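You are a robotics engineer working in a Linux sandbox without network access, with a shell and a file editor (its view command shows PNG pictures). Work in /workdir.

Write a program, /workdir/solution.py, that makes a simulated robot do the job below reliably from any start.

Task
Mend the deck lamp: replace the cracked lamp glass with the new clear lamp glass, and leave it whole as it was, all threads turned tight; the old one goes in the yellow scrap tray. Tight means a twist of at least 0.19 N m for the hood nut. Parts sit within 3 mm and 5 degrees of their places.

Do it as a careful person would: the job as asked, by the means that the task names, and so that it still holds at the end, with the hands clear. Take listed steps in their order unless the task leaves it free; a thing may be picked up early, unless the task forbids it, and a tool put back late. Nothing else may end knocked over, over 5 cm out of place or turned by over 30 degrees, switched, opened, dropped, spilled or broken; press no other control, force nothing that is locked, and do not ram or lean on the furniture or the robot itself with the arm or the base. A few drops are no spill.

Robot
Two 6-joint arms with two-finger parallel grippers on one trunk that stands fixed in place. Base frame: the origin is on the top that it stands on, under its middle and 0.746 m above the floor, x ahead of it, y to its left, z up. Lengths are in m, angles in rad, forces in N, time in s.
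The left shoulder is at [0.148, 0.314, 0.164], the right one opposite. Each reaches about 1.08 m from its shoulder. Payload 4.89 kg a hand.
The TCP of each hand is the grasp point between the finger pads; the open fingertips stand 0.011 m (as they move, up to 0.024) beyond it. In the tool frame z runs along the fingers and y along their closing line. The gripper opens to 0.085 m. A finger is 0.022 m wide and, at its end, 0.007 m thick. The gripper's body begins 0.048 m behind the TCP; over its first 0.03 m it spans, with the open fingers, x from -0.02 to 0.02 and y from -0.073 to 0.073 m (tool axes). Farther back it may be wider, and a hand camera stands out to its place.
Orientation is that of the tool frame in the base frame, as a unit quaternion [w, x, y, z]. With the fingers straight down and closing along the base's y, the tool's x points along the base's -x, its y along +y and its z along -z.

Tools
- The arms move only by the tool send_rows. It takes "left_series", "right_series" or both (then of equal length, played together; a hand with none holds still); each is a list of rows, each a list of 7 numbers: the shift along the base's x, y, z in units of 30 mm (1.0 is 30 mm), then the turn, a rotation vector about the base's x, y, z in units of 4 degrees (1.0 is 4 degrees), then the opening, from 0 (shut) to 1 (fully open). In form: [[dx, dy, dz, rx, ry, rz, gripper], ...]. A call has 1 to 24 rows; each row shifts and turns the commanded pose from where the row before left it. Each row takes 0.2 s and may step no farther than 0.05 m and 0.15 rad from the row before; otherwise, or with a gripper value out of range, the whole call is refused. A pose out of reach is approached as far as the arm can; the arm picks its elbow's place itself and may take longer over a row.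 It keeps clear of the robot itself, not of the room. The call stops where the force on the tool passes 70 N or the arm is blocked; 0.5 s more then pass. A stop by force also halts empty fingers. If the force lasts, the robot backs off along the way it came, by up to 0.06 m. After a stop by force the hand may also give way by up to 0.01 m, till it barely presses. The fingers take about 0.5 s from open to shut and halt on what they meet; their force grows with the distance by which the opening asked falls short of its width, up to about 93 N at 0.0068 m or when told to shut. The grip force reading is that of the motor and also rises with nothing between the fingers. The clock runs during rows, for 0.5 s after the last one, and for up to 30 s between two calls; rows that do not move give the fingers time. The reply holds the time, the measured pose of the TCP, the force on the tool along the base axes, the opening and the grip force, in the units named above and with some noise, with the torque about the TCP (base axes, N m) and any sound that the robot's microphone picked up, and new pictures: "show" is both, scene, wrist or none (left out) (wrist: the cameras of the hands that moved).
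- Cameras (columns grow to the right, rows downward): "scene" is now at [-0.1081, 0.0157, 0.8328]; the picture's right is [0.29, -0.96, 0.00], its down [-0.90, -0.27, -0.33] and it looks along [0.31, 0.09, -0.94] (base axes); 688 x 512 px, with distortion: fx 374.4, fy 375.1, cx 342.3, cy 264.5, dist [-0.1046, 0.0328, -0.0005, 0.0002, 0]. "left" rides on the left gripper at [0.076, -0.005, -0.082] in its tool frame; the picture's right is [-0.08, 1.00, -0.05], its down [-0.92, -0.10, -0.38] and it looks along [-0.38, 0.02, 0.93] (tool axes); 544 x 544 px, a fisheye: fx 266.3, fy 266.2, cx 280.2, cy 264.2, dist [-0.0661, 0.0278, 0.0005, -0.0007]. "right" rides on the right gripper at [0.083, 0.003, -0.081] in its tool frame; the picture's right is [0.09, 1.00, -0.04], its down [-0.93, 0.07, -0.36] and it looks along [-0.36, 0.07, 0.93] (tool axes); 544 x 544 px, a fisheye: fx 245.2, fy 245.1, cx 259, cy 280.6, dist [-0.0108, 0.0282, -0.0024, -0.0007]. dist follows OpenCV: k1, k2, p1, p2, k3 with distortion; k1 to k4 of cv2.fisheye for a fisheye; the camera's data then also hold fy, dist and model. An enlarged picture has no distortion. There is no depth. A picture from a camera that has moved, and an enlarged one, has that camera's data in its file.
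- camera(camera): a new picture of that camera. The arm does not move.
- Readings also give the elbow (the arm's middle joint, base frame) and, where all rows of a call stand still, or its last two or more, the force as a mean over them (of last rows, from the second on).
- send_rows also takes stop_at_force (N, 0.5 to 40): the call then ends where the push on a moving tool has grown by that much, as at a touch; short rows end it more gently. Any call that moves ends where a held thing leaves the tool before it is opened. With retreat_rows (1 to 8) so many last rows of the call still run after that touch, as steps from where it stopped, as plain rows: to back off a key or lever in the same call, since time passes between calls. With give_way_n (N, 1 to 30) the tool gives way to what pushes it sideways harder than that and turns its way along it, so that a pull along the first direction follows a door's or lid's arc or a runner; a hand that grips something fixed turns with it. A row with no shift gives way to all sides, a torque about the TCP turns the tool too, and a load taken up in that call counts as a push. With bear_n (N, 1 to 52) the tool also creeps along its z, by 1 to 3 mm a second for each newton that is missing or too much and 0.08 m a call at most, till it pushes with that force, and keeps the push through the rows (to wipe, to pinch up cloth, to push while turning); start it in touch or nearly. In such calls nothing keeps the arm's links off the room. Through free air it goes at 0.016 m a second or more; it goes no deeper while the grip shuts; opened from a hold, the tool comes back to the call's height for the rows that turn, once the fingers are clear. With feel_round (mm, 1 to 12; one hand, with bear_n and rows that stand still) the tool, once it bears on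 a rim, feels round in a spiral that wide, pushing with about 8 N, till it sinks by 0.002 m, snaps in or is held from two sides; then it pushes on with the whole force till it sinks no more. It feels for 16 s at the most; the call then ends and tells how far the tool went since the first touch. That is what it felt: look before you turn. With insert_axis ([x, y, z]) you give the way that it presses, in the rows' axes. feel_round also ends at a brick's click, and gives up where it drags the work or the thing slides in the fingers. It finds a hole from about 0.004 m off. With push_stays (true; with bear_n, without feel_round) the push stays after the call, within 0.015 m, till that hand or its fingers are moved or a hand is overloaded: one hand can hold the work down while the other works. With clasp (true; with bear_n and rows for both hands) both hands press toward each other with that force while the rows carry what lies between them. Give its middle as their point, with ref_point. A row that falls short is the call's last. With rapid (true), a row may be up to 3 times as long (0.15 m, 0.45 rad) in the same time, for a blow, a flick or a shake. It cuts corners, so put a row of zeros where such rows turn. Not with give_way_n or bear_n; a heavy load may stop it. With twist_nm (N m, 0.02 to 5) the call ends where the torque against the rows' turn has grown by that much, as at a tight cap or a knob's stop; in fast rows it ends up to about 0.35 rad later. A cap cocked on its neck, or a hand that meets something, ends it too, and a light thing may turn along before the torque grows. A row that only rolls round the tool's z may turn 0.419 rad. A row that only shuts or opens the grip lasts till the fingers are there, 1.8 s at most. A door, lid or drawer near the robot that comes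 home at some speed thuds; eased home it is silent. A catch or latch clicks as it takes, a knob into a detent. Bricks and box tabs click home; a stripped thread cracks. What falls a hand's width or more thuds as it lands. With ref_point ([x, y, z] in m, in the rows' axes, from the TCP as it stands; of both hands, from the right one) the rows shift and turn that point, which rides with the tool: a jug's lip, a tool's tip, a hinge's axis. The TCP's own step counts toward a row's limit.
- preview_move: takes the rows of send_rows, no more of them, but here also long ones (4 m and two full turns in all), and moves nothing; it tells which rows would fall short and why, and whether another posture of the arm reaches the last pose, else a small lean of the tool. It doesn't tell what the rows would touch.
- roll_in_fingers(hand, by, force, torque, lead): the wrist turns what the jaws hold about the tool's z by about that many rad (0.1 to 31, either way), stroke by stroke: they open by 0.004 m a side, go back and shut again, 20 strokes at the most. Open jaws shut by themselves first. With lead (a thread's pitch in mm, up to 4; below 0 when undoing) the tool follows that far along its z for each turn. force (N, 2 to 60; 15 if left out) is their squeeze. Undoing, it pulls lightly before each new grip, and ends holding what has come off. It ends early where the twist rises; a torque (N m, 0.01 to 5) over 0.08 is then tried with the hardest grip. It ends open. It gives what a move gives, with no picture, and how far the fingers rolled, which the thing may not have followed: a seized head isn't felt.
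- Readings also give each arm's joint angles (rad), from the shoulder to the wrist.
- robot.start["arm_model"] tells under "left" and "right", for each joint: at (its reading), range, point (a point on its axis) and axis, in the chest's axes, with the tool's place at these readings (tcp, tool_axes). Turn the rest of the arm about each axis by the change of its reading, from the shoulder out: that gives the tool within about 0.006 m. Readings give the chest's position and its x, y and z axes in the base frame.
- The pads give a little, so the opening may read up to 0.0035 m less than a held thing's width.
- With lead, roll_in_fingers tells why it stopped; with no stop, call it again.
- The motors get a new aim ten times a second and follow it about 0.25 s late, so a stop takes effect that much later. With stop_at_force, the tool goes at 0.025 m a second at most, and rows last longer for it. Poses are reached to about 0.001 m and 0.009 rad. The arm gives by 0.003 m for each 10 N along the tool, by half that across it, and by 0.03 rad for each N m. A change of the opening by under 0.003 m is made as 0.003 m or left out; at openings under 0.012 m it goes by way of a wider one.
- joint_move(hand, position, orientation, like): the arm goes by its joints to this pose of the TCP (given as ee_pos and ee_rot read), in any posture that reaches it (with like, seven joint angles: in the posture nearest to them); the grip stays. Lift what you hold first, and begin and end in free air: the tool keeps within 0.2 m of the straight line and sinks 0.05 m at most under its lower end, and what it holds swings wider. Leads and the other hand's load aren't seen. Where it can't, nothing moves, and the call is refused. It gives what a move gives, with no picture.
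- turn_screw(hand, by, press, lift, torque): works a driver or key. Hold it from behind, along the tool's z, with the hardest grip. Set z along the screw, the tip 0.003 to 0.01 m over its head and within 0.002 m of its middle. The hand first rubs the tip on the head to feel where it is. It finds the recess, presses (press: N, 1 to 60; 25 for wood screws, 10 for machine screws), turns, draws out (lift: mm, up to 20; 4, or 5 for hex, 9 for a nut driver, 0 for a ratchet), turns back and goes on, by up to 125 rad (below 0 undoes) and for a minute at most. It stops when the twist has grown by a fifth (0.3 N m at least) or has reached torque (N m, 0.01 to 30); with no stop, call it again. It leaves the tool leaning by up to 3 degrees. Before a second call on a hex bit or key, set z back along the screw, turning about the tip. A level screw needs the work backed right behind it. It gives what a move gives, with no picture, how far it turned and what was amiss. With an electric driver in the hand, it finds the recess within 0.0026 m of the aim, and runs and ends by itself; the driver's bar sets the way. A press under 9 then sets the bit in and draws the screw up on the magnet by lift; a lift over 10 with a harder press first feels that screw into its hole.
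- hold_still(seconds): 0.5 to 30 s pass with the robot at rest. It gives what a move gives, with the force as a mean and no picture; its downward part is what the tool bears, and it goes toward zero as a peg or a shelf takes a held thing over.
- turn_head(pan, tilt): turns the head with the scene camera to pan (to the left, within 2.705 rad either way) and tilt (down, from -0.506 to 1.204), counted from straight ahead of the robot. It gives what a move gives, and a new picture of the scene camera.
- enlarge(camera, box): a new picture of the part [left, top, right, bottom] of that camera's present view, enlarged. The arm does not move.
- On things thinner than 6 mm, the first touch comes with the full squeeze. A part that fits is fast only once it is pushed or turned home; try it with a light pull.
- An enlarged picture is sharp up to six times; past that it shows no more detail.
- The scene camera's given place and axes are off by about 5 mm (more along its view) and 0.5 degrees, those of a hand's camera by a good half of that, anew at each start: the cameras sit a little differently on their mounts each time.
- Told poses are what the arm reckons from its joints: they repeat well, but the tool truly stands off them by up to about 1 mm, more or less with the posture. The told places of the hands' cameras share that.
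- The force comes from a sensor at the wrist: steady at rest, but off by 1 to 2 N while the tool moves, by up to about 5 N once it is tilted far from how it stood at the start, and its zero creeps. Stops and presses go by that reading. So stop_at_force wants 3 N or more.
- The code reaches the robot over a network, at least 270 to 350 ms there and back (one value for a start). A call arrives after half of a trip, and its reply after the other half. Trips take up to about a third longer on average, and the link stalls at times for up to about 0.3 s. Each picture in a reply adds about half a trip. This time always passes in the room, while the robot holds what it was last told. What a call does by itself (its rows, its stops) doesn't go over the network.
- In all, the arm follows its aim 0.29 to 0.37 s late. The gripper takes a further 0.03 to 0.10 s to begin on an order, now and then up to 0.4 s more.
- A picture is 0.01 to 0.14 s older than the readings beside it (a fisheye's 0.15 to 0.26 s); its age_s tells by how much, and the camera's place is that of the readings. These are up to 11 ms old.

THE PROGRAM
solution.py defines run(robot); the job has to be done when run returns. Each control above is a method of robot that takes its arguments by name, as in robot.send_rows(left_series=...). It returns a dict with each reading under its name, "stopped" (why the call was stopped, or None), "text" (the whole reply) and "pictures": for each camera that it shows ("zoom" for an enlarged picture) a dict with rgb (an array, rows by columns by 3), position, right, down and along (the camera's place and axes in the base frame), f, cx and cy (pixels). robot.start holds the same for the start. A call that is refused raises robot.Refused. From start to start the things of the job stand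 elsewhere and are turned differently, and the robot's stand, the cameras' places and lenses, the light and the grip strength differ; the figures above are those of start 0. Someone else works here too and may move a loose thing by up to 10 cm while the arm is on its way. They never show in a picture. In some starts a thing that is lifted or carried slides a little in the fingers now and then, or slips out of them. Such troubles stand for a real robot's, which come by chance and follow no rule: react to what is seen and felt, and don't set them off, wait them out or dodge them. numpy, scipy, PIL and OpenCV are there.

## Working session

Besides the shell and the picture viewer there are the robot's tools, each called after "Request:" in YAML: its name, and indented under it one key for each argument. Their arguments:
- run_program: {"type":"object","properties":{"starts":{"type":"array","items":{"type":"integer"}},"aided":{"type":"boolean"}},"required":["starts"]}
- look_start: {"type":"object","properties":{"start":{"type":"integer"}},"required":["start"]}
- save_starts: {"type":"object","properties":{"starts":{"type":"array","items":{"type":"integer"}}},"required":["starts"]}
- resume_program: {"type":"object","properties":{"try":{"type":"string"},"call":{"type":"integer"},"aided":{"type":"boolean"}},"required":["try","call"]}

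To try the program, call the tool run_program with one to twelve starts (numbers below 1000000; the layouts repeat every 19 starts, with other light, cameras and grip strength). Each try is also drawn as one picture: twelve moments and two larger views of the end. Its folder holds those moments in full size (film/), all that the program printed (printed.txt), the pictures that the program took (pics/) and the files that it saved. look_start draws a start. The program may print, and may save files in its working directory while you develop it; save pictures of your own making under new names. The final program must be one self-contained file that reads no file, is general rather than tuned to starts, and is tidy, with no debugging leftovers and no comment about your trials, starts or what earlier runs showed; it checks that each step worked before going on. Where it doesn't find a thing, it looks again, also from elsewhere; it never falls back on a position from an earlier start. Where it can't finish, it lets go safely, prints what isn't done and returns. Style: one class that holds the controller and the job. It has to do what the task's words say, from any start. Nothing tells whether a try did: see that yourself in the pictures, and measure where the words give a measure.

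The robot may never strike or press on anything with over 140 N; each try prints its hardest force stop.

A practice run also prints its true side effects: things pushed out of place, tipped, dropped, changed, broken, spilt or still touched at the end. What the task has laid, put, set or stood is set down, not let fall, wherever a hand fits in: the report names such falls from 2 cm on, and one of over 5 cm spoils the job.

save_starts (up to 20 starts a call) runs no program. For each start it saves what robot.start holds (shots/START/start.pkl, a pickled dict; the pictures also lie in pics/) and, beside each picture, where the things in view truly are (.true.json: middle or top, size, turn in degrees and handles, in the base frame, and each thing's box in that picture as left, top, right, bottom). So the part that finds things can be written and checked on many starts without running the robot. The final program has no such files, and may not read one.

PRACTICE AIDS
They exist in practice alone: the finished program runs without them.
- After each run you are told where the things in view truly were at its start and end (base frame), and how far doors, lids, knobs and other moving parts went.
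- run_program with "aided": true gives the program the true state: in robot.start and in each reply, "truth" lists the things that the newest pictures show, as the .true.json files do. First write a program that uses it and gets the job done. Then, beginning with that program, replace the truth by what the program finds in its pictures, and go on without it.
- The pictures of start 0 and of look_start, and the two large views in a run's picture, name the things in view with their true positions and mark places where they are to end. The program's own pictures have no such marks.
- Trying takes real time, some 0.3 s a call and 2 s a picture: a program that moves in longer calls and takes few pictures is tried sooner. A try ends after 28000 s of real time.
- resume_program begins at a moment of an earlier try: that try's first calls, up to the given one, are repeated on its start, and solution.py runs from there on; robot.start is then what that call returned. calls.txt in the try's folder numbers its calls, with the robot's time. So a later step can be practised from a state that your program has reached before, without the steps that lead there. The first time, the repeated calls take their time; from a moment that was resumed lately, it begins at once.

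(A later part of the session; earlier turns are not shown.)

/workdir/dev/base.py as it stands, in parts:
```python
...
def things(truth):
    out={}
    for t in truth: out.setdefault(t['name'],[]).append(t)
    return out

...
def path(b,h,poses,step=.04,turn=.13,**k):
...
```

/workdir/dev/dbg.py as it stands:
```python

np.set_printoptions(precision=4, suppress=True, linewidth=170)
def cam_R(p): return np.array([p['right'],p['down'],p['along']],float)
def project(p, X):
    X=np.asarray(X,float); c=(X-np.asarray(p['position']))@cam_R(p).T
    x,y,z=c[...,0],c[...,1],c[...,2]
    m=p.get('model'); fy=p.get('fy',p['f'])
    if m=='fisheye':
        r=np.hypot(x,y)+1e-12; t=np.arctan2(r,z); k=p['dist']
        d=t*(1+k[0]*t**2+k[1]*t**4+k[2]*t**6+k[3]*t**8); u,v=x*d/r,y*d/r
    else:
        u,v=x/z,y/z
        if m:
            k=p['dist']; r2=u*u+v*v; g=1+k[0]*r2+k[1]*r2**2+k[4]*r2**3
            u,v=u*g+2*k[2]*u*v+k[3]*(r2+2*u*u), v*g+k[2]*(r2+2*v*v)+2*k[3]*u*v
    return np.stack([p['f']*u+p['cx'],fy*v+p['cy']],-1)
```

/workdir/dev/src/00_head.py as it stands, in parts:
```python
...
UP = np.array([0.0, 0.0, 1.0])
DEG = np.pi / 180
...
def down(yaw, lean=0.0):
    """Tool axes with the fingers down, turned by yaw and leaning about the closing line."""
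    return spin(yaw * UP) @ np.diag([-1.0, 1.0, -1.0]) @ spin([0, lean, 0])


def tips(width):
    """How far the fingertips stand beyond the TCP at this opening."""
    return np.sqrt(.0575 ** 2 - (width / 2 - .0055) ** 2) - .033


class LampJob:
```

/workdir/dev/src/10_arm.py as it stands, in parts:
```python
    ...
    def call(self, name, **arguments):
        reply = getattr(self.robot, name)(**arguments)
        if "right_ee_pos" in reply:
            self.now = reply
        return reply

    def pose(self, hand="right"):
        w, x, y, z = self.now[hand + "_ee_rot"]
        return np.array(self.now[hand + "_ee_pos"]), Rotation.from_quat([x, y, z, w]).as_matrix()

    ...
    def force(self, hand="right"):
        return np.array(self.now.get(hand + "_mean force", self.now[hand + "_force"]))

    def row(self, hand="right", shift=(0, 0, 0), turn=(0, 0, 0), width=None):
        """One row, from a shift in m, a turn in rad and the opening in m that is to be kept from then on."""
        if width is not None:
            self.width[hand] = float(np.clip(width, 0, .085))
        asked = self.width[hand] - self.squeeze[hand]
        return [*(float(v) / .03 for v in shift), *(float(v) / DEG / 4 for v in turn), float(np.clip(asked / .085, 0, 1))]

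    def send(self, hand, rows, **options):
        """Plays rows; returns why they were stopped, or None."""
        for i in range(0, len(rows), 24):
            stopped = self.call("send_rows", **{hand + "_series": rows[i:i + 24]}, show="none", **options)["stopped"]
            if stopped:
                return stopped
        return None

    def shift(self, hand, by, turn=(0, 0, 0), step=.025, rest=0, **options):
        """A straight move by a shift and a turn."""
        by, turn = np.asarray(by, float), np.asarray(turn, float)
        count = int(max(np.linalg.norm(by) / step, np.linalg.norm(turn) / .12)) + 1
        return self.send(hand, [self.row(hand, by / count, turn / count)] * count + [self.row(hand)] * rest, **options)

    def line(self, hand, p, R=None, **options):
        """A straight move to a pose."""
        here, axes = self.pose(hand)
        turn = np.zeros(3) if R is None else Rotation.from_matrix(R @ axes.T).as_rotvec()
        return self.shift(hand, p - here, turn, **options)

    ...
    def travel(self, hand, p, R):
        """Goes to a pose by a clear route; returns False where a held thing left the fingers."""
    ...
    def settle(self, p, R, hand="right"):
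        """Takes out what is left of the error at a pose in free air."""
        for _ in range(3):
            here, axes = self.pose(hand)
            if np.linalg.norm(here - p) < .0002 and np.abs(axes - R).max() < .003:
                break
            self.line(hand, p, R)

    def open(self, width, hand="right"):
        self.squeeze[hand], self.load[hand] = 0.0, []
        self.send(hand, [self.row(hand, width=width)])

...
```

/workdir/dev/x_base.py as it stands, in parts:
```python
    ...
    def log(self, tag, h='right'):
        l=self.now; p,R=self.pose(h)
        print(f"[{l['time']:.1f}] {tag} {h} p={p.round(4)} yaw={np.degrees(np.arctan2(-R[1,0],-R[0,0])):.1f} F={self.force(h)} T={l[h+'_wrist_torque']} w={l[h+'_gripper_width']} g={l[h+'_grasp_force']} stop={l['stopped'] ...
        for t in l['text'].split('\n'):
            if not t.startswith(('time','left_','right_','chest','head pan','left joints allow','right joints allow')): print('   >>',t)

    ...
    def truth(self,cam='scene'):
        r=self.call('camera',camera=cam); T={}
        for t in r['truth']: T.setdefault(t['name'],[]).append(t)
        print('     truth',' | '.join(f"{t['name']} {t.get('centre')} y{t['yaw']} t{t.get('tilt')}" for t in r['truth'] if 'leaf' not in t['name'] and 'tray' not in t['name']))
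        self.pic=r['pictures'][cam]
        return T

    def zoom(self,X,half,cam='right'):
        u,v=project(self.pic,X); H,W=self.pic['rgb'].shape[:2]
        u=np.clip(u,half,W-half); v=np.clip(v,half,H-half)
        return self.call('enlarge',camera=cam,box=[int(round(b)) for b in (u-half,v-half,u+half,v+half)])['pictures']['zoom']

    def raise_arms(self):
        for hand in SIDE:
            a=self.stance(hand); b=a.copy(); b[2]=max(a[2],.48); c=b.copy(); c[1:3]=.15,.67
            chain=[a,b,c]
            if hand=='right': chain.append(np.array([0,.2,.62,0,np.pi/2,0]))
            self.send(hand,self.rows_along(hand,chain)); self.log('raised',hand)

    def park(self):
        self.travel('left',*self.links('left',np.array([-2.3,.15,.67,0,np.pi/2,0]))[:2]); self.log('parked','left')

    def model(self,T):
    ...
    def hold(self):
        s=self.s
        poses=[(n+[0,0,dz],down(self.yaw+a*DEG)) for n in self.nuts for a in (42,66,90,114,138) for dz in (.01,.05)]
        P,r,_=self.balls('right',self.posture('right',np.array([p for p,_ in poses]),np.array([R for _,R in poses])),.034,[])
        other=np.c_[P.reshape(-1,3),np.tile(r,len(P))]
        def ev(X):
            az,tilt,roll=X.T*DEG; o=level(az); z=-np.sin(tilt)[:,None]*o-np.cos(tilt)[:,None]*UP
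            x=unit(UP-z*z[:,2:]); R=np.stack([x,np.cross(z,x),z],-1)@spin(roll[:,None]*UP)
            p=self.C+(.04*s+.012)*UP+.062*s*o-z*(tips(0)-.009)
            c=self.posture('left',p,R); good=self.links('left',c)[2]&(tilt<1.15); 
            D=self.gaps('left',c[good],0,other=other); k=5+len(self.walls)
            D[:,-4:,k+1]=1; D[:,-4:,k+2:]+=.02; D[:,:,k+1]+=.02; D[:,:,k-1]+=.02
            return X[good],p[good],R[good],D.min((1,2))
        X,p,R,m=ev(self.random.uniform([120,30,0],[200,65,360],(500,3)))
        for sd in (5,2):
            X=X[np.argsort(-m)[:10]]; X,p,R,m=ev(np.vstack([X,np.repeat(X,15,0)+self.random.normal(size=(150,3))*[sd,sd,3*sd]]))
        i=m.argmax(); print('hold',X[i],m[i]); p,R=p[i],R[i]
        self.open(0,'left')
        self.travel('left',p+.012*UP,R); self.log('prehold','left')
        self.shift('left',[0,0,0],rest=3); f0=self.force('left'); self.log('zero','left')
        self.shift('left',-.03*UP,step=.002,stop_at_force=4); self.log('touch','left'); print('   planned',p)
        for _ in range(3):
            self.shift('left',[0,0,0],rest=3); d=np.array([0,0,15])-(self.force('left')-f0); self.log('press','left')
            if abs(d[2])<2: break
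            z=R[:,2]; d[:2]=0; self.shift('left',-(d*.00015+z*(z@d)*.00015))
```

```bash
cd /workdir/dev; sed -i 's/(tilt<1.15)/(tilt<1.25)/; s/\[200,65,360\]/[200,72,360]/' x_base.py; cat >> x_base.py <<'E'
    def close(self,width,squeeze):
        self.width['right']=width; self.squeeze['right']=squeeze
        self.send('right',[self.row()]); self.log('close')
    def still(self,tag='still'):
        self.shift('right',[0,0,0],rest=2); self.log(tag)
    def strokes(self,n,way,D,span=96,**k):
        rows=[]; m=int(np.ceil(span/24))
        for _ in range(n):
            self.squeeze['right']=.004; rows.append(self.row(width=D))
            rows+=[self.row('right',way*.001*span/360/m*UP,way*span/m*DEG*UP*.999)]*m
            self.squeeze['right']=0; rows.append(self.row(width=D+.008))
            rows+=[self.row('right',[0,0,0],-way*span/m*DEG*UP*.999)]*m
        self.send('right',rows,**k); self.log('strokes')
    def look(self,X,half=45):
        T=self.truth('right'); self.zoom(X,half); return T
    def touch(self,depth,force=4,step=.003):
        self.shift('right',-depth*UP,step=step,stop_at_force=force); self.log('touch')
E
cat > x3.py <<'E'
    def job(self):
        self.raise_arms()
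        self.model(self.truth())
        self.park()
        self.model(self.truth())
        self.hold()
        self.truth('scene'); self.zoom(self.C+.05*UP,70,'scene'); self.truth('left')
        s=self.s; D=.028*s
        for k,n in enumerate(self.nuts):
            self.open(D+.012)
            self.travel('right',n+.04*UP,down(self.yaw+np.pi/2)); self.log('hover')
            self.look(n)
            g=n+(tips(D)+.003-.015*s)*UP
            self.line('right',g+.03*UP,down(self.yaw+42*DEG)); self.line('right',g,stop_at_force=8); self.settle(g,down(self.yaw+42*DEG)); self.still('at nut')
            self.close(D,.02); self.still()
            for i in range(6): self.shift('right',[0,0,0],2*DEG*UP,rest=2); self.log('break')
            self.open(D+.008); self.shift('right',[0,0,0],-12*DEG*UP); self.truth('right')
            for i in range(13):
                self.strokes(2,1,D); self.truth('right')
            self.shift('right',[0,0,0],48*DEG*UP); self.look(n+.006*UP)
            self.close(D,.006); self.still(); self.look(n+.006*UP)
            self.shift('right',.02*UP,step=.003,stop_at_force=4); self.log('lift'); self.load['right']=[(0,0,.015,.018)]
            self.look(self.pose()[0]-.012*UP); self.things.pop(f'nut{k}'); self.things[f'post{k}']=[(*n[:2],.016,n[2])]
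            spot=np.array([.3,-.3-.06*k,self.table])
            self.travel('right',spot+.05*UP,down(np.pi/2)); self.log('spot'); self.look(self.pose()[0]-.012*UP)
            self.touch(.035); self.open(D+.015); self.shift('right',.04*UP); self.look(spot+.015*UP)
            self.things[f'nut{k}']=[(*spot[:2],.016,self.table+.015)]
        self.truth('scene'); self.zoom(self.C+.05*UP,70,'scene'); self.truth('left')

def run(robot):
    LampJob(robot).job()
E
cat src/00_head.py src/10_arm.py x_base.py x3.py dbg.py > ../solution.py
```

```text
(no output)
```

Request:
run_program:
  starts: [6,11,12]
  aided: true

```text
start 6: the program crashed; ended at 171 s after 76 calls; force stops 0; side effects: dl tank is still touched; dl nut1 is still touched; picture: runs/015_start6/film.png
truly, at the start (base frame, m): clear lamp glass middle [0.172, 0.339, 0.04], turned -89.0 degrees; lamp hood middle [0.134, 0.138, 0.158], turned -89.0 degrees; hood nut middle [0.133, 0.201, 0.147], turned -89.0 degrees; hood nut middle [0.135, 0.076, 0.147], turned -89.0 degrees; cracked lamp glass middle [0.134, 0.138, 0.089], turned -89.0 degrees; yellow scrap tray top [0.138, -0.152, 0.0], turned -89.0 degrees; leaflet middle [0.433, 0.142, 0.13], turned -89.0 degrees; deck lamp middle [0.134, 0.138, 0.075], turned -89.0 degrees
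truly, at the end (base frame, m): clear lamp glass middle [0.172, 0.339, 0.04], turned -89.0 degrees; lamp hood middle [0.135, 0.138, 0.158], turned -89.0 degrees; hood nut middle [0.135, 0.2, 0.147], turned -89.0 degrees; hood nut middle [0.136, 0.075, 0.153], turned 88.0 degrees; cracked lamp glass middle [0.135, 0.138, 0.089], turned -90.0 degrees; yellow scrap tray top [0.138, -0.152, 0.0], turned -89.0 degrees; deck lamp middle [0.135, 0.138, 0.075], turned -90.0 degrees; scrap tray middle [0.138, -0.152, 0.012], turned -89.0 degrees; leaflet middle [0.433, 0.142, 0.13], turned -89.0 degrees
 clear lamp glass [0.172, 0.339, 0.04] y-89.0 t0 | lamp hood [0.135, 0.138, 0.158] y-89.0 t0 | hood nut [0.135, 0.2, 0.147] y-89.0 t0 | hood nut [0.136, 0.075, 0.153] y88.0 t0 | cracked lamp glass [0.135, 0.138, 0.089] y-90.0 t0 | deck lamp [0.135, 0.138, 0.075] y-90.0 t0
     truth clear lamp glass [0.172, 0.339, 0.04] y-89.0 t0 | lamp hood [0.135, 0.138, 0.158] y-89.0 t0 | hood nut [0.135, 0.2, 0.147] y-89.0 t0 | hood nut [0.136, 0.075, 0.153] y88.0 t0 | cracked lamp glass [0.135, 0.138, 0.089] y-90.0 t0 | deck lamp [0.135, 0.138, 0.075] y-90.0 t0
[165.8] close right p=[0.1353 0.0759 0.1767] yaw=90.7 F=[-0.59 -0.36  0.53] T=[-0.02, -0.09, -0.02] w=0.0281 g=41.9 stop=None
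[167.4] still right p=[0.1353 0.0759 0.1767] yaw=90.7 F=[-0.53 -0.19  0.34] T=[0.02, -0.07, -0.01] w=0.0281 g=42.0 stop=None
     truth clear lamp glass [0.172, 0.339, 0.04] y-89.0 t0 | lamp hood [0.135, 0.138, 0.158] y-89.0 t0 | hood nut [0.135, 0.2, 0.147] y-89.0 t0 | hood nut [0.136, 0.075, 0.153] y88.0 t0 | cracked lamp glass [0.135, 0.138, 0.089] y-90.0 t0 | deck lamp [0.135, 0.138, 0.075] y-90.0 t0
[169.8] lift right p=[0.1353 0.0758 0.1767] yaw=90.7 F=[-0.6 -0.7  0.2] T=[0.01, -0.04, -0.01] w=0.0281 g=41.9 stop=stopped in row 3 (right hand): the force on the tool changed by as much as was asked; the commanded pose now lies on the row's line, as far along as the tool got
   >> stopped in row 3 (right hand): the force on the tool changed by as much as was asked; the commanded pose now lies on the row's line, as far along as the tool got
     truth clear lamp glass [0.172, 0.339, 0.04] y-89.0 t0 | lamp hood [0.135, 0.138, 0.158] y-89.0 t0 | hood nut [0.135, 0.2, 0.147] y-89.0 t0 | hood nut [0.136, 0.075, 0.153] y88.0 t0 | cracked lamp glass [0.135, 0.138, 0.089] y-90.0 t0 | deck lamp [0.135, 0.138, 0.075] y-90.0 t0
Traceback (most recent call last):
  File "solution.py", line 392, in run
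    LampJob(robot).job()
    ~~~~~~~~~~~~~~~~~~^^
  File "solution.py", line 386, in job
    self.travel('right',spot+.05*UP,down(np.pi/2)); self.log('spot'); self.look(self.pose()[0]-.012*UP)
    ~~~~~~~~~~~^^^^^^^^^^^^^^^^^^^^^^^^^^^^^^^^^^^
  File "solution.py", line 239, in travel
    raise RuntimeError(f"no clear way for the {hand} arm")
RuntimeError: no clear way for the right arm

start 11: the program crashed; ended at 172 s after 76 calls; force stops 0; side effects: dl tank is still touched; dl nut1 is still touched; picture: runs/015_start11/film.png
truly, at the start (base frame, m): clear lamp glass middle [0.199, 0.217, 0.032], turned -83.0 degrees; lamp hood middle [0.15, 0.027, 0.144], turned -93.0 degrees; hood nut middle [0.153, 0.087, 0.134], turned -93.0 degrees; hood nut middle [0.147, -0.033, 0.134], turned -93.0 degrees; cracked lamp glass middle [0.15, 0.027, 0.079], turned -93.0 degrees; yellow scrap tray top [0.115, -0.228, -0.006], turned -118.0 degrees; leaflet middle [0.386, 0.059, 0.125], turned -87.0 degrees
truly, at the end (base frame, m): clear lamp glass middle [0.199, 0.217, 0.032], turned -83.0 degrees; lamp hood middle [0.15, 0.027, 0.144], turned -93.0 degrees; hood nut middle [0.154, 0.086, 0.134], turned -93.0 degrees; hood nut middle [0.147, -0.033, 0.14], turned 109.0 degrees; cracked lamp glass middle [0.15, 0.027, 0.079], turned -93.0 degrees; yellow scrap tray top [0.115, -0.228, -0.006], turned -118.0 degrees; deck lamp middle [0.15, 0.027, 0.065], turned -93.0 degrees; scrap tray middle [0.115, -0.228, 0.004], turned -118.0 degrees; leaflet middle [0.386, 0.059, 0.125], turned -87.0 degrees
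p glass [0.199, 0.217, 0.032] y-83.0 t0 | lamp hood [0.15, 0.027, 0.144] y-93.0 t0 | hood nut [0.154, 0.086, 0.134] y-93.0 t0 | hood nut [0.147, -0.033, 0.14] y108.0 t0 | cracked lamp glass [0.15, 0.027, 0.079] y-93.0 t0 | deck lamp [0.15, 0.027, 0.065] y-93.0 t0
     truth clear lamp glass [0.199, 0.217, 0.032] y-83.0 t0 | lamp hood [0.15, 0.027, 0.144] y-93.0 t0 | hood nut [0.154, 0.086, 0.134] y-93.0 t0 | hood nut [0.147, -0.033, 0.14] y108.0 t0 | cracked lamp glass [0.15, 0.027, 0.079] y-93.0 t0 | deck lamp [0.15, 0.027, 0.065] y-93.0 t0
[166.3] close right p=[ 0.1474 -0.0336  0.1642] yaw=87.2 F=[-1.29 -0.44  0.79] T=[0.04, -0.15, 0.0] w=0.0247 g=27.1 stop=None
[168.0] still right p=[ 0.1474 -0.0336  0.1642] yaw=87.2 F=[-1.42 -0.53  0.78] T=[0.03, -0.16, -0.01] w=0.0247 g=26.1 stop=None
     truth clear lamp glass [0.199, 0.217, 0.032] y-83.0 t0 | lamp hood [0.15, 0.027, 0.144] y-93.0 t0 | hood nut [0.154, 0.086, 0.134] y-93.0 t0 | hood nut [0.147, -0.033, 0.14] y109.0 t0 | cracked lamp glass [0.15, 0.027, 0.079] y-93.0 t0 | deck lamp [0.15, 0.027, 0.065] y-93.0 t0
[170.4] lift right p=[ 0.1474 -0.0336  0.1642] yaw=87.2 F=[-1.  -0.7  0.1] T=[0.07, -0.14, -0.01] w=0.0247 g=25.5 stop=stopped in row 2 (right hand): the force on the tool changed by as much as was asked; the commanded pose now lies on the row's line, as far along as the tool got
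   >> stopped in row 2 (right hand): the force on the tool changed by as much as was asked; the commanded pose now lies on the row's line, as far along as the tool got
     truth clear lamp glass [0.199, 0.217, 0.032] y-83.0 t0 | lamp hood [0.15, 0.027, 0.144] y-93.0 t0 | hood nut [0.154, 0.086, 0.134] y-93.0 t0 | hood nut [0.147, -0.033, 0.14] y109.0 t0 | cracked lamp glass [0.15, 0.027, 0.079] y-93.0 t0 | deck lamp [0.15, 0.027, 0.065] y-93.0 t0
Traceback (most recent call last):
  File "solution.py", line 392, in run
    LampJob(robot).job()
    ~~~~~~~~~~~~~~~~~~^^
  File "solution.py", line 386, in job
    self.travel('right',spot+.05*UP,down(np.pi/2)); self.log('spot'); self.look(self.pose()[0]-.012*UP)
    ~~~~~~~~~~~^^^^^^^^^^^^^^^^^^^^^^^^^^^^^^^^^^^
  File "solution.py", line 239, in travel
    raise RuntimeError(f"no clear way for the {hand} arm")
RuntimeError: no clear way for the right arm

start 12: the program crashed; ended at 166 s after 74 calls; force stops 0; side effects: dl tank is still touched; dl nut1 is still touched; picture: runs/015_start12/film.png
truly, at the start (base frame, m): clear lamp glass middle [0.107, 0.297, 0.033], turned -59.0 degrees; lamp hood middle [0.136, 0.151, 0.136], turned -89.0 degrees; hood nut middle [0.135, 0.205, 0.127], turned -89.0 degrees; hood nut middle [0.138, 0.096, 0.127], turned -89.0 degrees; cracked lamp glass middle [0.136, 0.151, 0.076], turned -89.0 degrees; yellow scrap tray top [0.089, -0.147, -0.001], turned -83.0 degrees; leaflet middle [0.47, 0.209, 0.118], turned -107.0 degrees; deck lamp middle [0.136, 0.151, 0.064], turned -89.0 degrees
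truly, at the end (base frame, m): clear lamp glass middle [0.107, 0.297, 0.033], turned -59.0 degrees; lamp hood middle [0.137, 0.15, 0.136], turned -89.0 degrees; hood nut middle [0.136, 0.204, 0.127], turned -89.0 degrees; hood nut middle [0.138, 0.095, 0.153], turned -74.0 degrees; cracked lamp glass middle [0.137, 0.15, 0.076], turned -89.0 degrees; yellow scrap tray top [0.089, -0.147, -0.001], turned -83.0 degrees; deck lamp middle [0.137, 0.15, 0.064], turned -89.0 degrees; scrap tray middle [0.089, -0.147, 0.009], turned -83.0 degrees; leaflet middle [0.47, 0.209, 0.118], turned -107.0 degrees
136] y-89.0 t0 | hood nut [0.136, 0.204, 0.127] y-89.0 t0 | hood nut [0.138, 0.095, 0.132] y110.0 t0 | cracked lamp glass [0.137, 0.15, 0.076] y-89.0 t0 | deck lamp [0.137, 0.15, 0.064] y-89.0 t0
[154.3] strokes right p=[0.1389 0.0961 0.1575] yaw=42.8 F=[ 0.6 -0.2  0. ] T=[0.01, 0.09, -0.01] w=0.0319 g=0.0 stop=None
     truth clear lamp glass [0.107, 0.297, 0.033] y-59.0 t0 | lamp hood [0.137, 0.15, 0.136] y-89.0 t0 | hood nut [0.136, 0.204, 0.127] y-89.0 t0 | hood nut [0.138, 0.095, 0.132] y-74.0 t0 | cracked lamp glass [0.137, 0.15, 0.076] y-89.0 t0 | deck lamp [0.137, 0.15, 0.064] y-89.0 t0
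     truth clear lamp glass [0.107, 0.297, 0.033] y-59.0 t0 | lamp hood [0.137, 0.15, 0.136] y-89.0 t0 | hood nut [0.136, 0.204, 0.127] y-89.0 t0 | hood nut [0.138, 0.095, 0.132] y-74.0 t0 | cracked lamp glass [0.137, 0.15, 0.076] y-89.0 t0 | deck lamp [0.137, 0.15, 0.064] y-89.0 t0
[159.9] close right p=[0.1386 0.0959 0.1574] yaw=91.1 F=[-0.29 -0.03  0.3 ] T=[0.02, -0.01, -0.02] w=0.0235 g=46.3 stop=None
[161.5] still right p=[0.1386 0.0959 0.1574] yaw=91.1 F=[0.36 0.09 0.13] T=[-0.02, 0.03, -0.02] w=0.0235 g=46.7 stop=None
     truth clear lamp glass [0.107, 0.297, 0.033] y-59.0 t0 | lamp hood [0.137, 0.15, 0.136] y-89.0 t0 | hood nut [0.136, 0.204, 0.127] y-89.0 t0 | hood nut [0.138, 0.095, 0.132] y-74.0 t0 | cracked lamp glass [0.137, 0.15, 0.076] y-89.0 t0 | deck lamp [0.137, 0.15, 0.064] y-89.0 t0
[165.0] lift right p=[0.1384 0.0963 0.1781] yaw=91.1 F=[ 0.1 -0.1 -0.8] T=[0.02, 0.03, 0.0] w=0.0235 g=46.7 stop=None
     truth clear lamp glass [0.107, 0.297, 0.033] y-59.0 t0 | lamp hood [0.137, 0.15, 0.136] y-89.0 t0 | hood nut [0.136, 0.204, 0.127] y-89.0 t0 | hood nut [0.138, 0.095, 0.153] y-74.0 t0 | cracked lamp glass [0.137, 0.15, 0.076] y-89.0 t0 | deck lamp [0.137, 0.15, 0.064] y-89.0 t0
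Traceback (most recent call last):
  File "solution.py", line 392, in run
    LampJob(robot).job()
    ~~~~~~~~~~~~~~~~~~^^
  File "solution.py", line 386, in job
    self.travel('right',spot+.05*UP,down(np.pi/2)); self.log('spot'); self.look(self.pose()[0]-.012*UP)
    ~~~~~~~~~~~^^^^^^^^^^^^^^^^^^^^^^^^^^^^^^^^^^^
  File "solution.py", line 239, in travel
    raise RuntimeError(f"no clear way for the {hand} arm")
RuntimeError: no clear way for the right arm
```

```bash
cd /workdir; cat > dev/lg.py <<'E'
import sys,glob,re,os
d=glob.glob(f'/workdir/runs/{int(sys.argv[1]):03d}_start{sys.argv[2]}')[0]
f=d+'/log.txt' if os.path.exists(d+'/log.txt') else d+'/printed.txt'
prev={}
for l in open(f):
    l=l.rstrip()
    if l.startswith('     truth'):
        items=[x.strip() for x in l[10:].split('|')]; new=[]
        cnt={}
        for it in items:
            n=it.split('[')[0]; cnt[n]=cnt.get(n,0)+1; k=(n,cnt[n])
            if prev.get(k)!=it: new.append(it.replace('lamp ','').replace('hood nut','nut'+str(cnt[n])).replace('0.','.').replace(', ',' '))
            prev[k]=it
        if new: print('   T',' | '.join(new))
        continue
    l=re.sub(r'stop=None','',l); l=re.sub(r'stop=stopped in (row \d+).*',r'STOP \1',l); l=l.replace(' right ',' ').replace('0.','.'); l=re.sub(r' +',' ',l)
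    print(l[:200])
E
python3 dev/lg.py 15 6 | head -70; python3 dev/lg.py 15 11 | grep -E 'touch|press|planned|break|   T|>>'; python3 dev/lg.py 15 12 | grep -E 'touch|press|planned|break|   T|>>'
```

```text
[2.9] raised left p=[.3082 .2834 .5914] yaw=.1 F=[ .3 . -.1] T=[.02, .06, -.02] w=.0852 g=.0 
[8.0] raised p=[ .3598 -.2855 .5414] yaw=-.0 F=[ . .2 -.1] T=[-.03, -.03, -.02] w=.0852 g=.0 
   T clear glass [.172 .339 .04] y-89.0 t0 | hood [.134 .138 .158] y-89.0 t0 | nut1 [.133 .201 .147] y-89.0 t0 | nut2 [.135 .076 .147] y-89.0 t0 | cracked glass [.134 .138 .089] y-89.0 t0
[13.6] parked left p=[-.2064 .3231 .5915] yaw=-131.8 F=[ .5 .1 -.2] T=[.01, .07, -.03] w=.0852 g=.1 
hold [164.7826 62.2472 171.1864] .026687701769339673
[24.2] prehold left p=[.0607 .1587 .0671] yaw=3.2 F=[ .1 -.7 1.9] T=[.07, .12, .11] w=.0 g=38.2 
[26.0] zero left p=[.0606 .1586 .0675] yaw=2.9 F=[-.13 -.63 1.92] T=[.07, .12, .1] w=.0 g=39.2 
[27.9] touch left p=[.0608 .1575 .0628] yaw=3.0 F=[-.2 -.5 3.3] T=[.07, .14, .09] w=.0 g=39.1 STOP row 5
 >> stopped in row 5 (left hand): the force on the tool changed by as much as was asked; the commanded pose now lies on the row's line, as far along as the tool got
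 planned [.0612 .1578 .0551]
[29.8] press left p=[.0609 .1575 .0628] yaw=3.0 F=[ .05 -.73 2.62] T=[.06, .17, .06] w=.0 g=38.5 
[32.9] press left p=[.0609 .1575 .0626] yaw=3.3 F=[-4.33 -.07 1.15] T=[.08, .13, .06] w=.0 g=38.5 
[36.0] press left p=[.0609 .1575 .0625] yaw=3.4 F=[-4.84 .51 14.16] T=[.06, .08, .07] w=.0 g=38.8 
   T nut1 [.134 .201 .147] y-89.0 t0 | deck [.134 .138 .075] y-89.0 t0
[44.7] hover p=[.1347 .0755 .1941] yaw=91.0 F=[-.2 .2 -.2] T=[-.02, -.03, -.01] w=.04 g=.0 
   T hood [.135 .138 .158] y-89.0 t0 | nut2 [.136 .076 .147] y-89.0 t0 | cracked glass [.135 .138 .089] y-89.0 t0 | deck [.135 .138 .075] y-89.0 t0
[55.8] at nut p=[.1356 .0767 .1668] yaw=43.1 F=[-.07 -.47 .07] T=[.09, -.01, -.02] w=.04 g=.0 
[57.2] close p=[.1358 .076 .1668] yaw=42.8 F=[ .15 -.16 .39] T=[.12, .06, .16] w=.0281 g=54.1 
[58.8] still p=[.1358 .076 .1667] yaw=42.8 F=[ .21 -.51 .54] T=[.38, .32, -.03] w=.0281 g=53.6 
[6.5] break p=[.1358 .076 .1667] yaw=44.7 F=[-.39 . .26] T=[.34, .24, -.03] w=.0281 g=53.7 
[62.1] break p=[.1358 .076 .1666] yaw=46.8 F=[-.11 -.28 .24] T=[-.09, -.1, .02] w=.0281 g=53.9 
[63.9] break p=[.1358 .076 .1666] yaw=48.8 F=[-.19 -.21 .24] T=[.25, .14, -.05] w=.0281 g=54.1 
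[65.5] break p=[.1358 .076 .1665] yaw=5.8 F=[ .15 -.28 -.08] T=[-.03, -.11, -.03] w=.0281 g=53.8 
[67.2] break p=[.1358 .076 .1665] yaw=52.8 F=[ .43 . -.07] T=[-.06, -.13, -.02] w=.0281 g=54.1 
[68.8] break p=[.1358 .076 .1665] yaw=54.9 F=[.11 .17 .24] T=[.0, .21, -.03] w=.0281 g=54.4 
   T nut2 [.136 .075 .147] y-77.0 t0
[78.5] strokes p=[.1355 .0756 .1666] yaw=42.8 F=[-.1 .4 . ] T=[-.05, -.01, -.03] w=.0364 g=.0 
   T nut2 [.136 .075 .147] y82.0 t0
[85.6] strokes p=[.1353 .0761 .1676] yaw=42.9 F=[. .2 .5] T=[-.01, .0, .0] w=.0367 g=.0 
   T nut1 [.134 .2 .147] y-89.0 t0 | nut2 [.136 .075 .148] y-13.0 t0
[92.4] strokes p=[.1354 .0756 .1686] yaw=42.9 F=[ .7 -.3 -.4] T=[.06, .07, -.02] w=.0364 g=.0 
   T nut2 [.136 .075 .148] y36.0 t0
[99.1] strokes p=[.1355 .0757 .1696] yaw=42.8 F=[-.1 .2 .6] T=[.0, -.03, -.01] w=.0367 g=.0 
   T nut2 [.136 .075 .149] y-169.0 t0
[105.8] strokes p=[.1351 .0759 .1705] yaw=42.9 F=[ .2 . -.1] T=[.0, .03, -.02] w=.0364 g=.1 
   T nut2 [.136 .075 .149] y-13.0 t0
[112.7] strokes p=[.1353 .0758 .1713] yaw=43.0 F=[ .3 -.2 . ] T=[.02, .02, .0] w=.0367 g=.0 
   T nut2 [.136 .075 .15] y146.0 t0
[119.5] strokes p=[.1354 .0759 .172 ] yaw=42.9 F=[ .1 .1 -.1] T=[-.01, .01, -.01] w=.0364 g=.1 
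   T nut2 [.136 .075 .15] y-63.0 t0
[126.3] strokes p=[.1354 .0759 .1725] yaw=43.0 F=[ . -.1 -.1] T=[.03, -.03, -.01] w=.036 g=.0 
   T nut2 [.136 .075 .151] y83.0 t0
[133.3] strokes p=[.1354 .0759 .1734] yaw=43.1 F=[ . -.3 . ] T=[.06, -.02, .01] w=.0367 g=.1 
   T nut2 [.136 .075 .151] y-132.0 t0
[139.9] strokes p=[.1354 .0757 .1744] yaw=42.9 F=[ .5 -.3 -.3] T=[.05, .05, -.01] w=.036 g=.1 
   T nut1 [.135 .2 .147] y-89.0 t0 | nut2 [.136 .075 .151] y24.0 t0 | cracked glass [.135 .138 .089] y-9.0 t0 | deck [.135 .138 .075] y-9.0 t0
[146.7] strokes p=[.1353 .0759 .175 ] yaw=42.7 F=[ .2 -.8 .1] T=[.12, .0, -.02] w=.0364 g=.1 
   T nut2 [.136 .075 .152] y162.0 t0
[153.5] strokes p=[.1353 .076 .1757] yaw=42.9 F=[ .2 -.4 .2] T=[.06, .02, -.02] w=.0364 g=.1 
   T nut2 [.136 .075 .152] y-62.0 t0
[16.2] strokes p=[.1353 .0759 .1767] yaw=42.8 F=[ . -.3 -.3] T=[.04, -.02, .01] w=.0367 g=.0 
   T nut2 [.136 .075 .153] y88.0 t0
[165.8] close p=[.1353 .0759 .1767] yaw=9.7 F=[-.59 -.36 .53] T=[-.02, -.09, -.02] w=.0281 g=41.9 
[167.4] still p=[.1353 .0759 .1767] yaw=9.7 F=[-.53 -.19 .34] T=[.02, -.07, -.01] w=.0281 g=42.0 
[169.8] lift p=[.1353 .0758 .1767] yaw=9.7 F=[-.6 -.7 .2] T=[.01, -.04, -.01] w=.0281 g=41.9 STOP row 3
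 >> stopped in row 3 (right hand): the force on the tool changed by as much as was asked; the commanded pose now lies on the row's line, as far along as the tool got
Traceback (most recent call last):
 File "solution.py", line 392, in run
 LampJob(robot).job()
 ~~~~~~~~~~~~~~~~~~^^
 File "solution.py", line 386, in job
 self.travel('right',spot+.05*UP,down(np.pi/2)); self.log('spot'); self.look(self.pose()[0]-.012*UP)
 ~~~~~~~~~~~^^^^^^^^^^^^^^^^^^^^^^^^^^^^^^^^^^^
 File "solution.py", line 239, in travel
 raise RuntimeError(f"no clear way for the {hand} arm")
RuntimeError: no clear way for the arm
   T clear glass [.199 .217 .032] y-83.0 t0 | hood [.15 .027 .144] y-93.0 t0 | nut1 [.153 .087 .134] y-93.0 t0 | nut2 [.147 -.033 .134] y-93.0 t0 | cracked glass [.15 .027 .079] y-93.0 t0
[28.4] touch left p=[.091 .067 .056] yaw=-101.2 F=[ .2 -1.3 .6] T=[.11, -.03, .14] w=.0 g=55.0 STOP row 5
 >> stopped in row 5 (left hand): the force on the tool changed by as much as was asked; the commanded pose now lies on the row's line, as far along as the tool got
 planned [.0915 .0675 .0498]
[3.3] press left p=[.091 .067 .056] yaw=-101.2 F=[ .15 -1.43 -.04] T=[.07, -.05, .14] w=.0 g=55.5 
[33.4] press left p=[.091 .0671 .0559] yaw=-101.2 F=[-3.21 -1.84 8.83] T=[.05, -.08, .12] w=.0 g=55.1 
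[36.5] press left p=[.0909 .067 .0558] yaw=-101.1 F=[-3.45 1.13 12.33] T=[.13, -.12, .13] w=.0 g=54.9 
   T deck [.15 .027 .065] y-93.0 t0
[61.9] break p=[ .1468 -.0331 .1541] yaw=41.2 F=[-.41 .48 .56] T=[.4, .41, .08] w=.0269 g=68.7 
[63.6] break p=[ .1468 -.0331 .154 ] yaw=43.3 F=[-.6 .24 .56] T=[-.24, -.34, .18] w=.0269 g=68.4 
[65.2] break p=[ .1468 -.0331 .154 ] yaw=45.4 F=[-.44 .16 1.11] T=[-.1, -.27, -.19] w=.0269 g=68.4 
[66.8] break p=[ .1468 -.0331 .1539] yaw=47.4 F=[-.64 .43 .87] T=[-.36, -.57, -.02] w=.0269 g=69.0 
[68.5] break p=[ .1468 -.0332 .1539] yaw=49.3 F=[-.44 -.1 .92] T=[-.18, -.4, .1] w=.0269 g=68.7 
[7.1] break p=[ .1468 -.0332 .1538] yaw=51.3 F=[-.27 .2 .93] T=[.04, .3, -.06] w=.0269 g=68.8 
   T nut2 [.147 -.033 .134] y-81.0 t0
   T nut2 [.147 -.033 .134] y69.0 t0
   T nut1 [.153 .086 .134] y-93.0 t0 | nut2 [.147 -.033 .135] y-153.0 t0
   T nut2 [.147 -.033 .135] y.0 t0
   T nut2 [.147 -.033 .136] y142.0 t0
   T nut1 [.154 .086 .134] y-93.0 t0 | nut2 [.147 -.033 .136] y-67.0 t0
   T nut2 [.147 -.033 .136] y81.0 t0
   T nut2 [.147 -.033 .137] y-123.0 t0
   T nut2 [.147 -.033 .137] y28.0 t0
   T nut2 [.147 -.033 .138] y-174.0 t0
   T nut2 [.147 -.033 .138] y-17.0 t0
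   T nut2 [.147 -.033 .139] y137.0 t0
   T nut2 [.147 -.033 .139] y-58.0 t0
   T nut2 [.147 -.033 .14] y108.0 t0
   T nut2 [.147 -.033 .14] y109.0 t0
 >> stopped in row 2 (right hand): the force on the tool changed by as much as was asked; the commanded pose now lies on the row's line, as far along as the tool got
   T clear glass [.107 .297 .033] y-59.0 t0 | hood [.136 .151 .136] y-89.0 t0 | nut1 [.135 .205 .127] y-89.0 t0 | nut2 [.138 .096 .127] y-89.0 t0 | cracked glass [.136 .151 .076] y-89.0 t0
[25.4] touch left p=[.0673 .1501 .054 ] yaw=-7.8 F=[ 5.8 -3. .2] T=[.15, .1, .28] w=.0 g=75.6 STOP row 5
 >> stopped in row 5 (left hand): the force on the tool changed by as much as was asked; the commanded pose now lies on the row's line, as far along as the tool got
 planned [.0674 .1501 .0469]
[27.2] press left p=[.0672 .1502 .054 ] yaw=-7.8 F=[ 5.6 -2.97 -.05] T=[.16, .1, .3] w=.0 g=75.4 
[3.1] press left p=[.0672 .1501 .0538] yaw=-7.9 F=[ 1.63 -1.15 8.64] T=[.21, .02, .33] w=.0 g=75.3 
[33.0] press left p=[.0672 .15 .0537] yaw=-71.0 F=[ 1.43 -.07 13.67] T=[.25, -.06, .34] w=.0 g=75.3 
   T deck [.136 .151 .064] y-89.0 t0
[56.3] break p=[.1381 .096 .1473] yaw=45.0 F=[ 1.1 -4.37 .85] T=[.04, .02, -.15] w=.0244 g=94.6 
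[57.8] break p=[.1382 .0961 .1473] yaw=46.9 F=[ 1.02 -4.4 .95] T=[-.05, .06, -.09] w=.0244 g=94.3 
[59.5] break p=[.1382 .0961 .1473] yaw=48.8 F=[ .82 -4.05 1.26] T=[.22, -.03, -.03] w=.0244 g=94.8 
[61.2] break p=[.1382 .0961 .1473] yaw=5.9 F=[ 1.05 -4.73 1.19] T=[.31, .01, .0] w=.0244 g=94.9 
[62.7] break p=[.1383 .0962 .1473] yaw=53.0 F=[ 1.2 -5.35 1.14] T=[-.03, .03, -.05] w=.0244 g=94.9 
[64.3] break p=[.1383 .0961 .1473] yaw=55.0 F=[ .47 -.95 .55] T=[-.01, -.01, -.01] w=.0244 g=94.8 
   T hood [.137 .151 .136] y-88.0 t0 | nut1 [.135 .205 .127] y-88.0 t0 | nut2 [.138 .096 .127] y-77.0 t0 | cracked glass [.137 .151 .076] y-88.0 t0 | deck [.137 .151 .064] y-88.0 t0
   T nut2 [.138 .096 .127] y95.0 t0
   T hood [.137 .15 .136] y-89.0 t0 | nut2 [.138 .096 .127] y-116.0 t0 | cracked glass [.137 .15 .076] y-88.0 t0 | deck [.137 .15 .064] y-89.0 t0
   T nut1 [.135 .205 .127] y-89.0 t0 | nut2 [.138 .095 .128] y49.0 t0 | cracked glass [.137 .15 .076] y-89.0 t0
   T nut1 [.136 .205 .127] y-89.0 t0 | nut2 [.138 .095 .128] y-134.0 t0
   T nut2 [.138 .095 .129] y45.0 t0
   T nut2 [.138 .095 .129] y-155.0 t0
   T nut2 [.138 .095 .13] y-1.0 t0
   T nut1 [.136 .204 .127] y-89.0 t0 | nut2 [.138 .095 .13] y178.0 t0
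   T nut2 [.138 .095 .131] y-19.0 t0
   T nut2 [.138 .095 .131] y142.0 t0
   T nut2 [.138 .095 .131] y-61.0 t0
   T nut2 [.138 .095 .132] y11.0 t0
   T nut2 [.138 .095 .132] y-74.0 t0
   T nut2 [.138 .095 .153] y-74.0 t0
```

```bash
cd /workdir/dev; sed -i "s/\.replace('0\.','\.')//g; s/l=re.sub(r' +',' ',l)/l=re.sub(r'(?<![0-9])0\\\\.','.',l); l=re.sub(r' +',' ',l)/" lg.py; sed -i "s/    print(l\[:200\])/    if not l.startswith(' >> stopped'): print(l[:200])/" lg.py; python3 lg.py 15 11 | grep -n 'at nut'; awk '$2>50 && $2<62' ../runs/015_start11/calls.txt
cat >> dbg.py <<'E'
import builtins
_LOG=open('log.txt','w')
def print(*a,**k): builtins.print(*a,**k,file=_LOG,flush=True)
E
cat > x4.py <<'E'
    def samples(self,tag,n=8):
        T=[]
        for _ in range(n): self.call('hold_still',seconds=.5); T.append(self.now['right_wrist_torque'])
        T=np.array(T); print(f"[{self.now['time']:.1f}]",tag,'Tz',T[:,2],'mean',T.mean(0).round(3),'sd',T.std(0).round(3),'F',self.force(),'g',self.now['right_grasp_force'],'yaw',np.degrees(np.arctan2(-self.pose()[1][1,0],-self.pose()[1][0,0])).round(1), [l for l in self.now['text'].split('\n') if 'ound' in l or 'crack' in l])
    def job(self):
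        D=.028*.954
        self.samples('open',4); print(self.now['text'])
        for sq in (.003,.005,.008,.02):
            self.close(D,sq); self.samples(f'sq {sq}')
        self.truth('right')
        for i in range(16):
            self.shift('right',[0,0,0],-3*DEG*UP); self.samples('tight',5); self.truth('right')

def run(robot):
    LampJob(robot).job()
E
cat src/00_head.py src/10_arm.py x_base.py x4.py dbg.py > ../solution.py
```

```text
15:[57.2] at nut p=[ .1467 -.033 .1541] yaw=39.4 F=[-.4 .41 .18] T=[-.02, -.05, -.02] w=.0391 g=.0 
25 51.8 s send_rows
26 53.1 s send_rows
27 54.3 s send_rows
28 55.5 s send_rows
29 57.2 s send_rows
30 58.6 s send_rows
31 60.3 s send_rows
32 61.9 s send_rows
```

Request:
resume_program:
  try: "015_start11"
  call: 29
  aided: true

```text
start 11: the program ran to its end; ended at 253 s after 153 calls; force stops 0; side effects: dl tank is still touched; dl nut1 is still touched; picture: runs/016_start11/film.png
truly, at the start (base frame, m): clear lamp glass middle [0.199, 0.217, 0.032], turned -83.0 degrees; lamp hood middle [0.15, 0.027, 0.144], turned -93.0 degrees; hood nut middle [0.153, 0.087, 0.134], turned -93.0 degrees; hood nut middle [0.147, -0.033, 0.134], turned -93.0 degrees; cracked lamp glass middle [0.15, 0.027, 0.079], turned -93.0 degrees; yellow scrap tray top [0.115, -0.228, -0.006], turned -118.0 degrees; leaflet middle [0.386, 0.059, 0.125], turned -87.0 degrees
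truly, at the end (base frame, m): clear lamp glass middle [0.199, 0.217, 0.032], turned -83.0 degrees; lamp hood middle [0.15, 0.026, 0.144], turned -94.0 degrees; hood nut middle [0.155, 0.085, 0.134], turned -94.0 degrees; hood nut middle [0.146, -0.034, 0.134], turned -114.0 degrees; cracked lamp glass middle [0.15, 0.026, 0.079], turned -94.0 degrees; yellow scrap tray top [0.115, -0.228, -0.006], turned -118.0 degrees; deck lamp middle [0.15, 0.026, 0.065], turned -94.0 degrees; scrap tray middle [0.115, -0.228, 0.004], turned -118.0 degrees; leaflet middle [0.386, 0.059, 0.125], turned -87.0 degrees
```

```bash
cd /workdir/dev; python3 lg.py 16 11
```

```text
[62.7] open Tz [-.01 -.01 -.01 -.02] mean [-.042 -.048 -.012] sd [.015 .004 .004] F [-.41 .45 .22] g .1 yaw 39.4 []
time: 62.7
left_ee_pos: [.091, .0672, .0557]
left_ee_rot: [.437, .628, .639, .076]
left_force: [-3.8, 1.2, 12.3]
left_mean force: [-3.6, 1.15, 12.41]
left_wrist_torque: [.11, -.15, .17]
left_gripper_width: .0
left_grasp_force: 55.3
left_joint angles: [1.545, .539, .0, 2.749, 3.946, 2.271, -.257]
left_elbow: [.059, .2022, .5289]
right_ee_pos: [.1466, -.0333, .154]
right_ee_rot: [.0, -.337, .941, .0]
right_force: [-.4, .5, .2]
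right_mean force: [-.41, .45, .22]
right_wrist_torque: [-.06, -.05, -.02]
right_gripper_width: .0391
right_grasp_force: .1
right_joint angles: [1.005, -.168, .0, 2.236, 2.068, 1.571, .318]
right_elbow: [.016, -.4759, .583]
chest position: [-.0001, .0, .1638]
chest axes: [[1.0, .0, .0], [.0, 1.0, .0], [.0, .0, 1.0]]
head pan, tilt: [-.003, 1.19]
[64.1] close p=[ .1467 -.0333 .154 ] yaw=39.4 F=[-.25 .37 .43] T=[.02, .01, -.04] w=.0269 g=13.2 
[75.1] sq .003 Tz [-.02 -.02 -.03 -.07 -.09 -.08 . .03] mean [-.068 -.068 -.035] sd [.052 .064 .039] F [-.1 .35 .41] g 13.2 yaw 39.4 []
[76.5] close p=[ .1467 -.0333 .154 ] yaw=39.4 F=[-.16 .35 .45] T=[-.01, -.02, -.29] w=.0269 g=31.7 
[87.4] sq .005 Tz [-.26 -.23 -.18 -.25 .03 .07 .14 .17] mean [-.072 -.065 -.064] sd [.125 .121 .172] F [-.78 .06 .27] g 31.5 yaw 39.3 []
[88.7] close p=[ .1466 -.0334 .1538] yaw=39.3 F=[-.54 .14 .43] T=[.23, .16, -.26] w=.0269 g=53.5 
[99.6] sq .008 Tz [-.02 .15 -.18 .19 -.26 -.11 .18 -.27] mean [ .004 -.003 -.04 ] sd [.271 .258 .182] F [-.66 -.04 .17] g 53.7 yaw 39.2 []
[100.9] close p=[ .1465 -.0334 .1535] yaw=39.2 F=[-.52 .12 .35] T=[-.4, -.38, .1] w=.0269 g=68.2 
[111.8] sq .02 Tz [ .24 -.09 .31 .07 .15 .2 -.21 .21] mean [.026 .034 .11 ] sd [.248 .293 .166] F [-.45 .16 .23] g 67.4 yaw 39.2 []
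   T clear glass [0.199 0.217 0.032] y-83.0 t0 | hood [0.15 0.027 0.144] y-93.0 t0 | nut1 [0.153 0.087 0.134] y-93.0 t0 | nut2 [0.147 -0.033 0.134] y-91.0 t0 | cracked glass [0.15 0.027 0.079] y-93.0 t0 | deck [0.15 0.027 0.065] y-93.0 t0
[121.3] tight Tz [ .03 -.31 .21 -.35 .26] mean [-.038 -.006 -.032] sd [.225 .233 .255] F [-.7 .48 .43] g 67.4 yaw 36.2 []
   T nut2 [0.147 -0.033 0.134] y-93.0 t0
[129.9] tight Tz [-.02 -.34 .19 .13 -.19] mean [ .042 -.09 -.046] sd [.214 .169 .197] F [-1.33 .26 .64] g 66.3 yaw 33.1 []
[138.5] tight Tz [-.39 -.34 .07 -.21 -.06] mean [ .092 .016 -.186] sd [.146 .199 .172] F [-.99 .21 .75] g 65.1 yaw 30.0 []
[147.0] tight Tz [-.28 . -.22 -.31 -.3 ] mean [-.006 -.066 -.222] sd [.314 .32 .115] F [-3.84 1.3 .45] g 60.6 yaw 27.1 []
   T nut2 [0.147 -0.033 0.134] y-90.0 t0
[155.7] tight Tz [ .09 -.16 -.14 .19 -.21] mean [ .016 -.082 -.046] sd [.339 .146 .157] F [-1.03 .32 .73] g 57.1 yaw 24.2 []
   T nut2 [0.147 -0.033 0.134] y-89.0 t0
[164.2] tight Tz [ .15 .13 .37 .11 -.2 ] mean [ .11 -.104 .112] sd [.271 .12 .182] F [-1.14 -.07 1.2 ] g 57.0 yaw 21.2 []
   T hood [0.151 0.027 0.144] y-93.0 t0 | nut2 [0.147 -0.033 0.134] y-91.0 t0
[172.8] tight Tz [ .13 .39 -.08 .29 -.08] mean [-.01 -.246 .13 ] sd [.294 .13 .19 ] F [-1.59 -.33 .16] g 56.8 yaw 18.5 []
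   T nut1 [0.154 0.087 0.134] y-93.0 t0 | nut2 [0.147 -0.033 0.134] y-94.0 t0
[182.3] tight Tz [.08 .2 .34 .32 .33] mean [-.22 -.198 .254] sd [.365 .043 .101] F [-.95 .15 1.06] g 57.7 yaw 15.6 []
   T nut1 [0.154 0.086 0.134] y-93.0 t0 | nut2 [0.147 -0.033 0.134] y-96.0 t0
[190.9] tight Tz [.33 .17 .25 .36 .05] mean [-.336 -.142 .232] sd [.113 .084 .112] F [-1.24 -.62 1.07] g 57.4 yaw 12.6 []
   T nut2 [0.147 -0.033 0.134] y-99.0 t0
[199.5] tight Tz [.28 .2 .31 .32 .37] mean [ .35 -.026 .296] sd [.145 .086 .056] F [-4.19 -.3 1.22] g 57.3 yaw 9.8 []
   T nut2 [0.147 -0.033 0.134] y-101.0 t0
[208.1] tight Tz [.52 .22 .34 .31 .19] mean [-.054 -.148 .316] sd [.331 .104 .116] F [-2.37 -1.65 1.47] g 57.7 yaw 6.9 []
   T hood [0.15 0.026 0.144] y-93.0 t0 | nut2 [0.147 -0.033 0.134] y-104.0 t0 | cracked glass [0.15 0.026 0.079] y-93.0 t0 | deck [0.15 0.026 0.065] y-93.0 t0
[216.7] tight Tz [.51 .45 .41 .28 .29] mean [ .038 -.006 .388] sd [.308 .13 .09 ] F [-4.3 -.86 1.27] g 57.8 yaw 4.0 []
   T nut2 [0.147 -0.033 0.134] y-106.0 t0
[225.3] tight Tz [.57 .46 .54 .42 .41] mean [-.01 -.132 .48 ] sd [.335 .129 .064] F [-4.89 -.21 1.58] g 58.6 yaw 1.1 []
   T nut2 [0.147 -0.033 0.134] y-109.0 t0
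[234.8] tight Tz [.55 .45 .52 .35 .32] mean [ .062 -.062 .438] sd [.383 .201 .091] F [-4.22 -.83 .05] g 59.1 yaw -2.2 []
   T hood [0.15 0.026 0.144] y-94.0 t0 | nut1 [0.154 0.086 0.134] y-94.0 t0 | nut2 [0.146 -0.034 0.134] y-112.0 t0 | cracked glass [0.15 0.026 0.079] y-94.0 t0 | deck [0.15 0.026 0.065] y-94.0 t0
[243.4] tight Tz [.67 .44 .42 .51 .41] mean [ .214 -.102 .49 ] sd [.293 .144 .097] F [-4.41 -1.37 -.1 ] g 59.9 yaw -5.0 []
   T nut1 [0.154 0.085 0.134] y-94.0 t0 | nut2 [0.146 -0.034 0.134] y-113.0 t0
[252.0] tight Tz [.65 .61 .42 .33 .31] mean [-.058 .004 .464] sd [.327 .169 .141] F [-5. -1.13 .1 ] g 61.3 yaw -8.1 []
   T nut1 [0.155 0.085 0.134] y-94.0 t0 | nut2 [0.146 -0.034 0.134] y-114.0 t0
```

```bash
cd /workdir/dev; python3 - <<'E'
s=open('x4.py').read(); i=s.index('    def job')
open('x_base.py','a').write(s[:i])
open('x4.py','w').write('''
    def job(self):
        D=.028*.954
        self.truth('right'); self.zoom(self.pose()[0]-.015*UP,60)
        for dz,dy in ((.003,0),(.003,0),(-.006,45),(0,20),(-.002,-20)):
            self.open(D+.008); self.shift('right',dz*UP,dy*DEG*UP)
            for sq in (.004,.02):
                self.close(D,sq); self.samples(f'dz {dz} dy {dy} sq {sq}',5)
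            self.truth('right'); self.zoom(self.pose()[0]-.015*UP,60)
        self.open(D+.008); self.shift('right',.002*UP,35*DEG*UP)
        self.close(D,.02)
        self.send('right',[self.row('right',[0,0,0],-2*DEG*UP)]*24,twist_nm=.3); self.log('twist'); self.samples('after',5); self.truth('right')
        self.open(D+.008); self.truth('right')
        self.call('roll_in_fingers',hand='right',by=1.0,force=20,torque=.35); self.log('roll'); self.truth('right')
        self.call('roll_in_fingers',hand='right',by=1.0,force=20,torque=.6); self.log('roll'); self.truth('right')
        self.call('roll_in_fingers',hand='right',by=1.0,force=20,torque=1.0); self.log('roll'); self.truth('right')

def run(robot):
    LampJob(robot).job()
''')
E
cat src/00_head.py src/10_arm.py x_base.py x4.py dbg.py > ../solution.py
```

```text
(no output)
```

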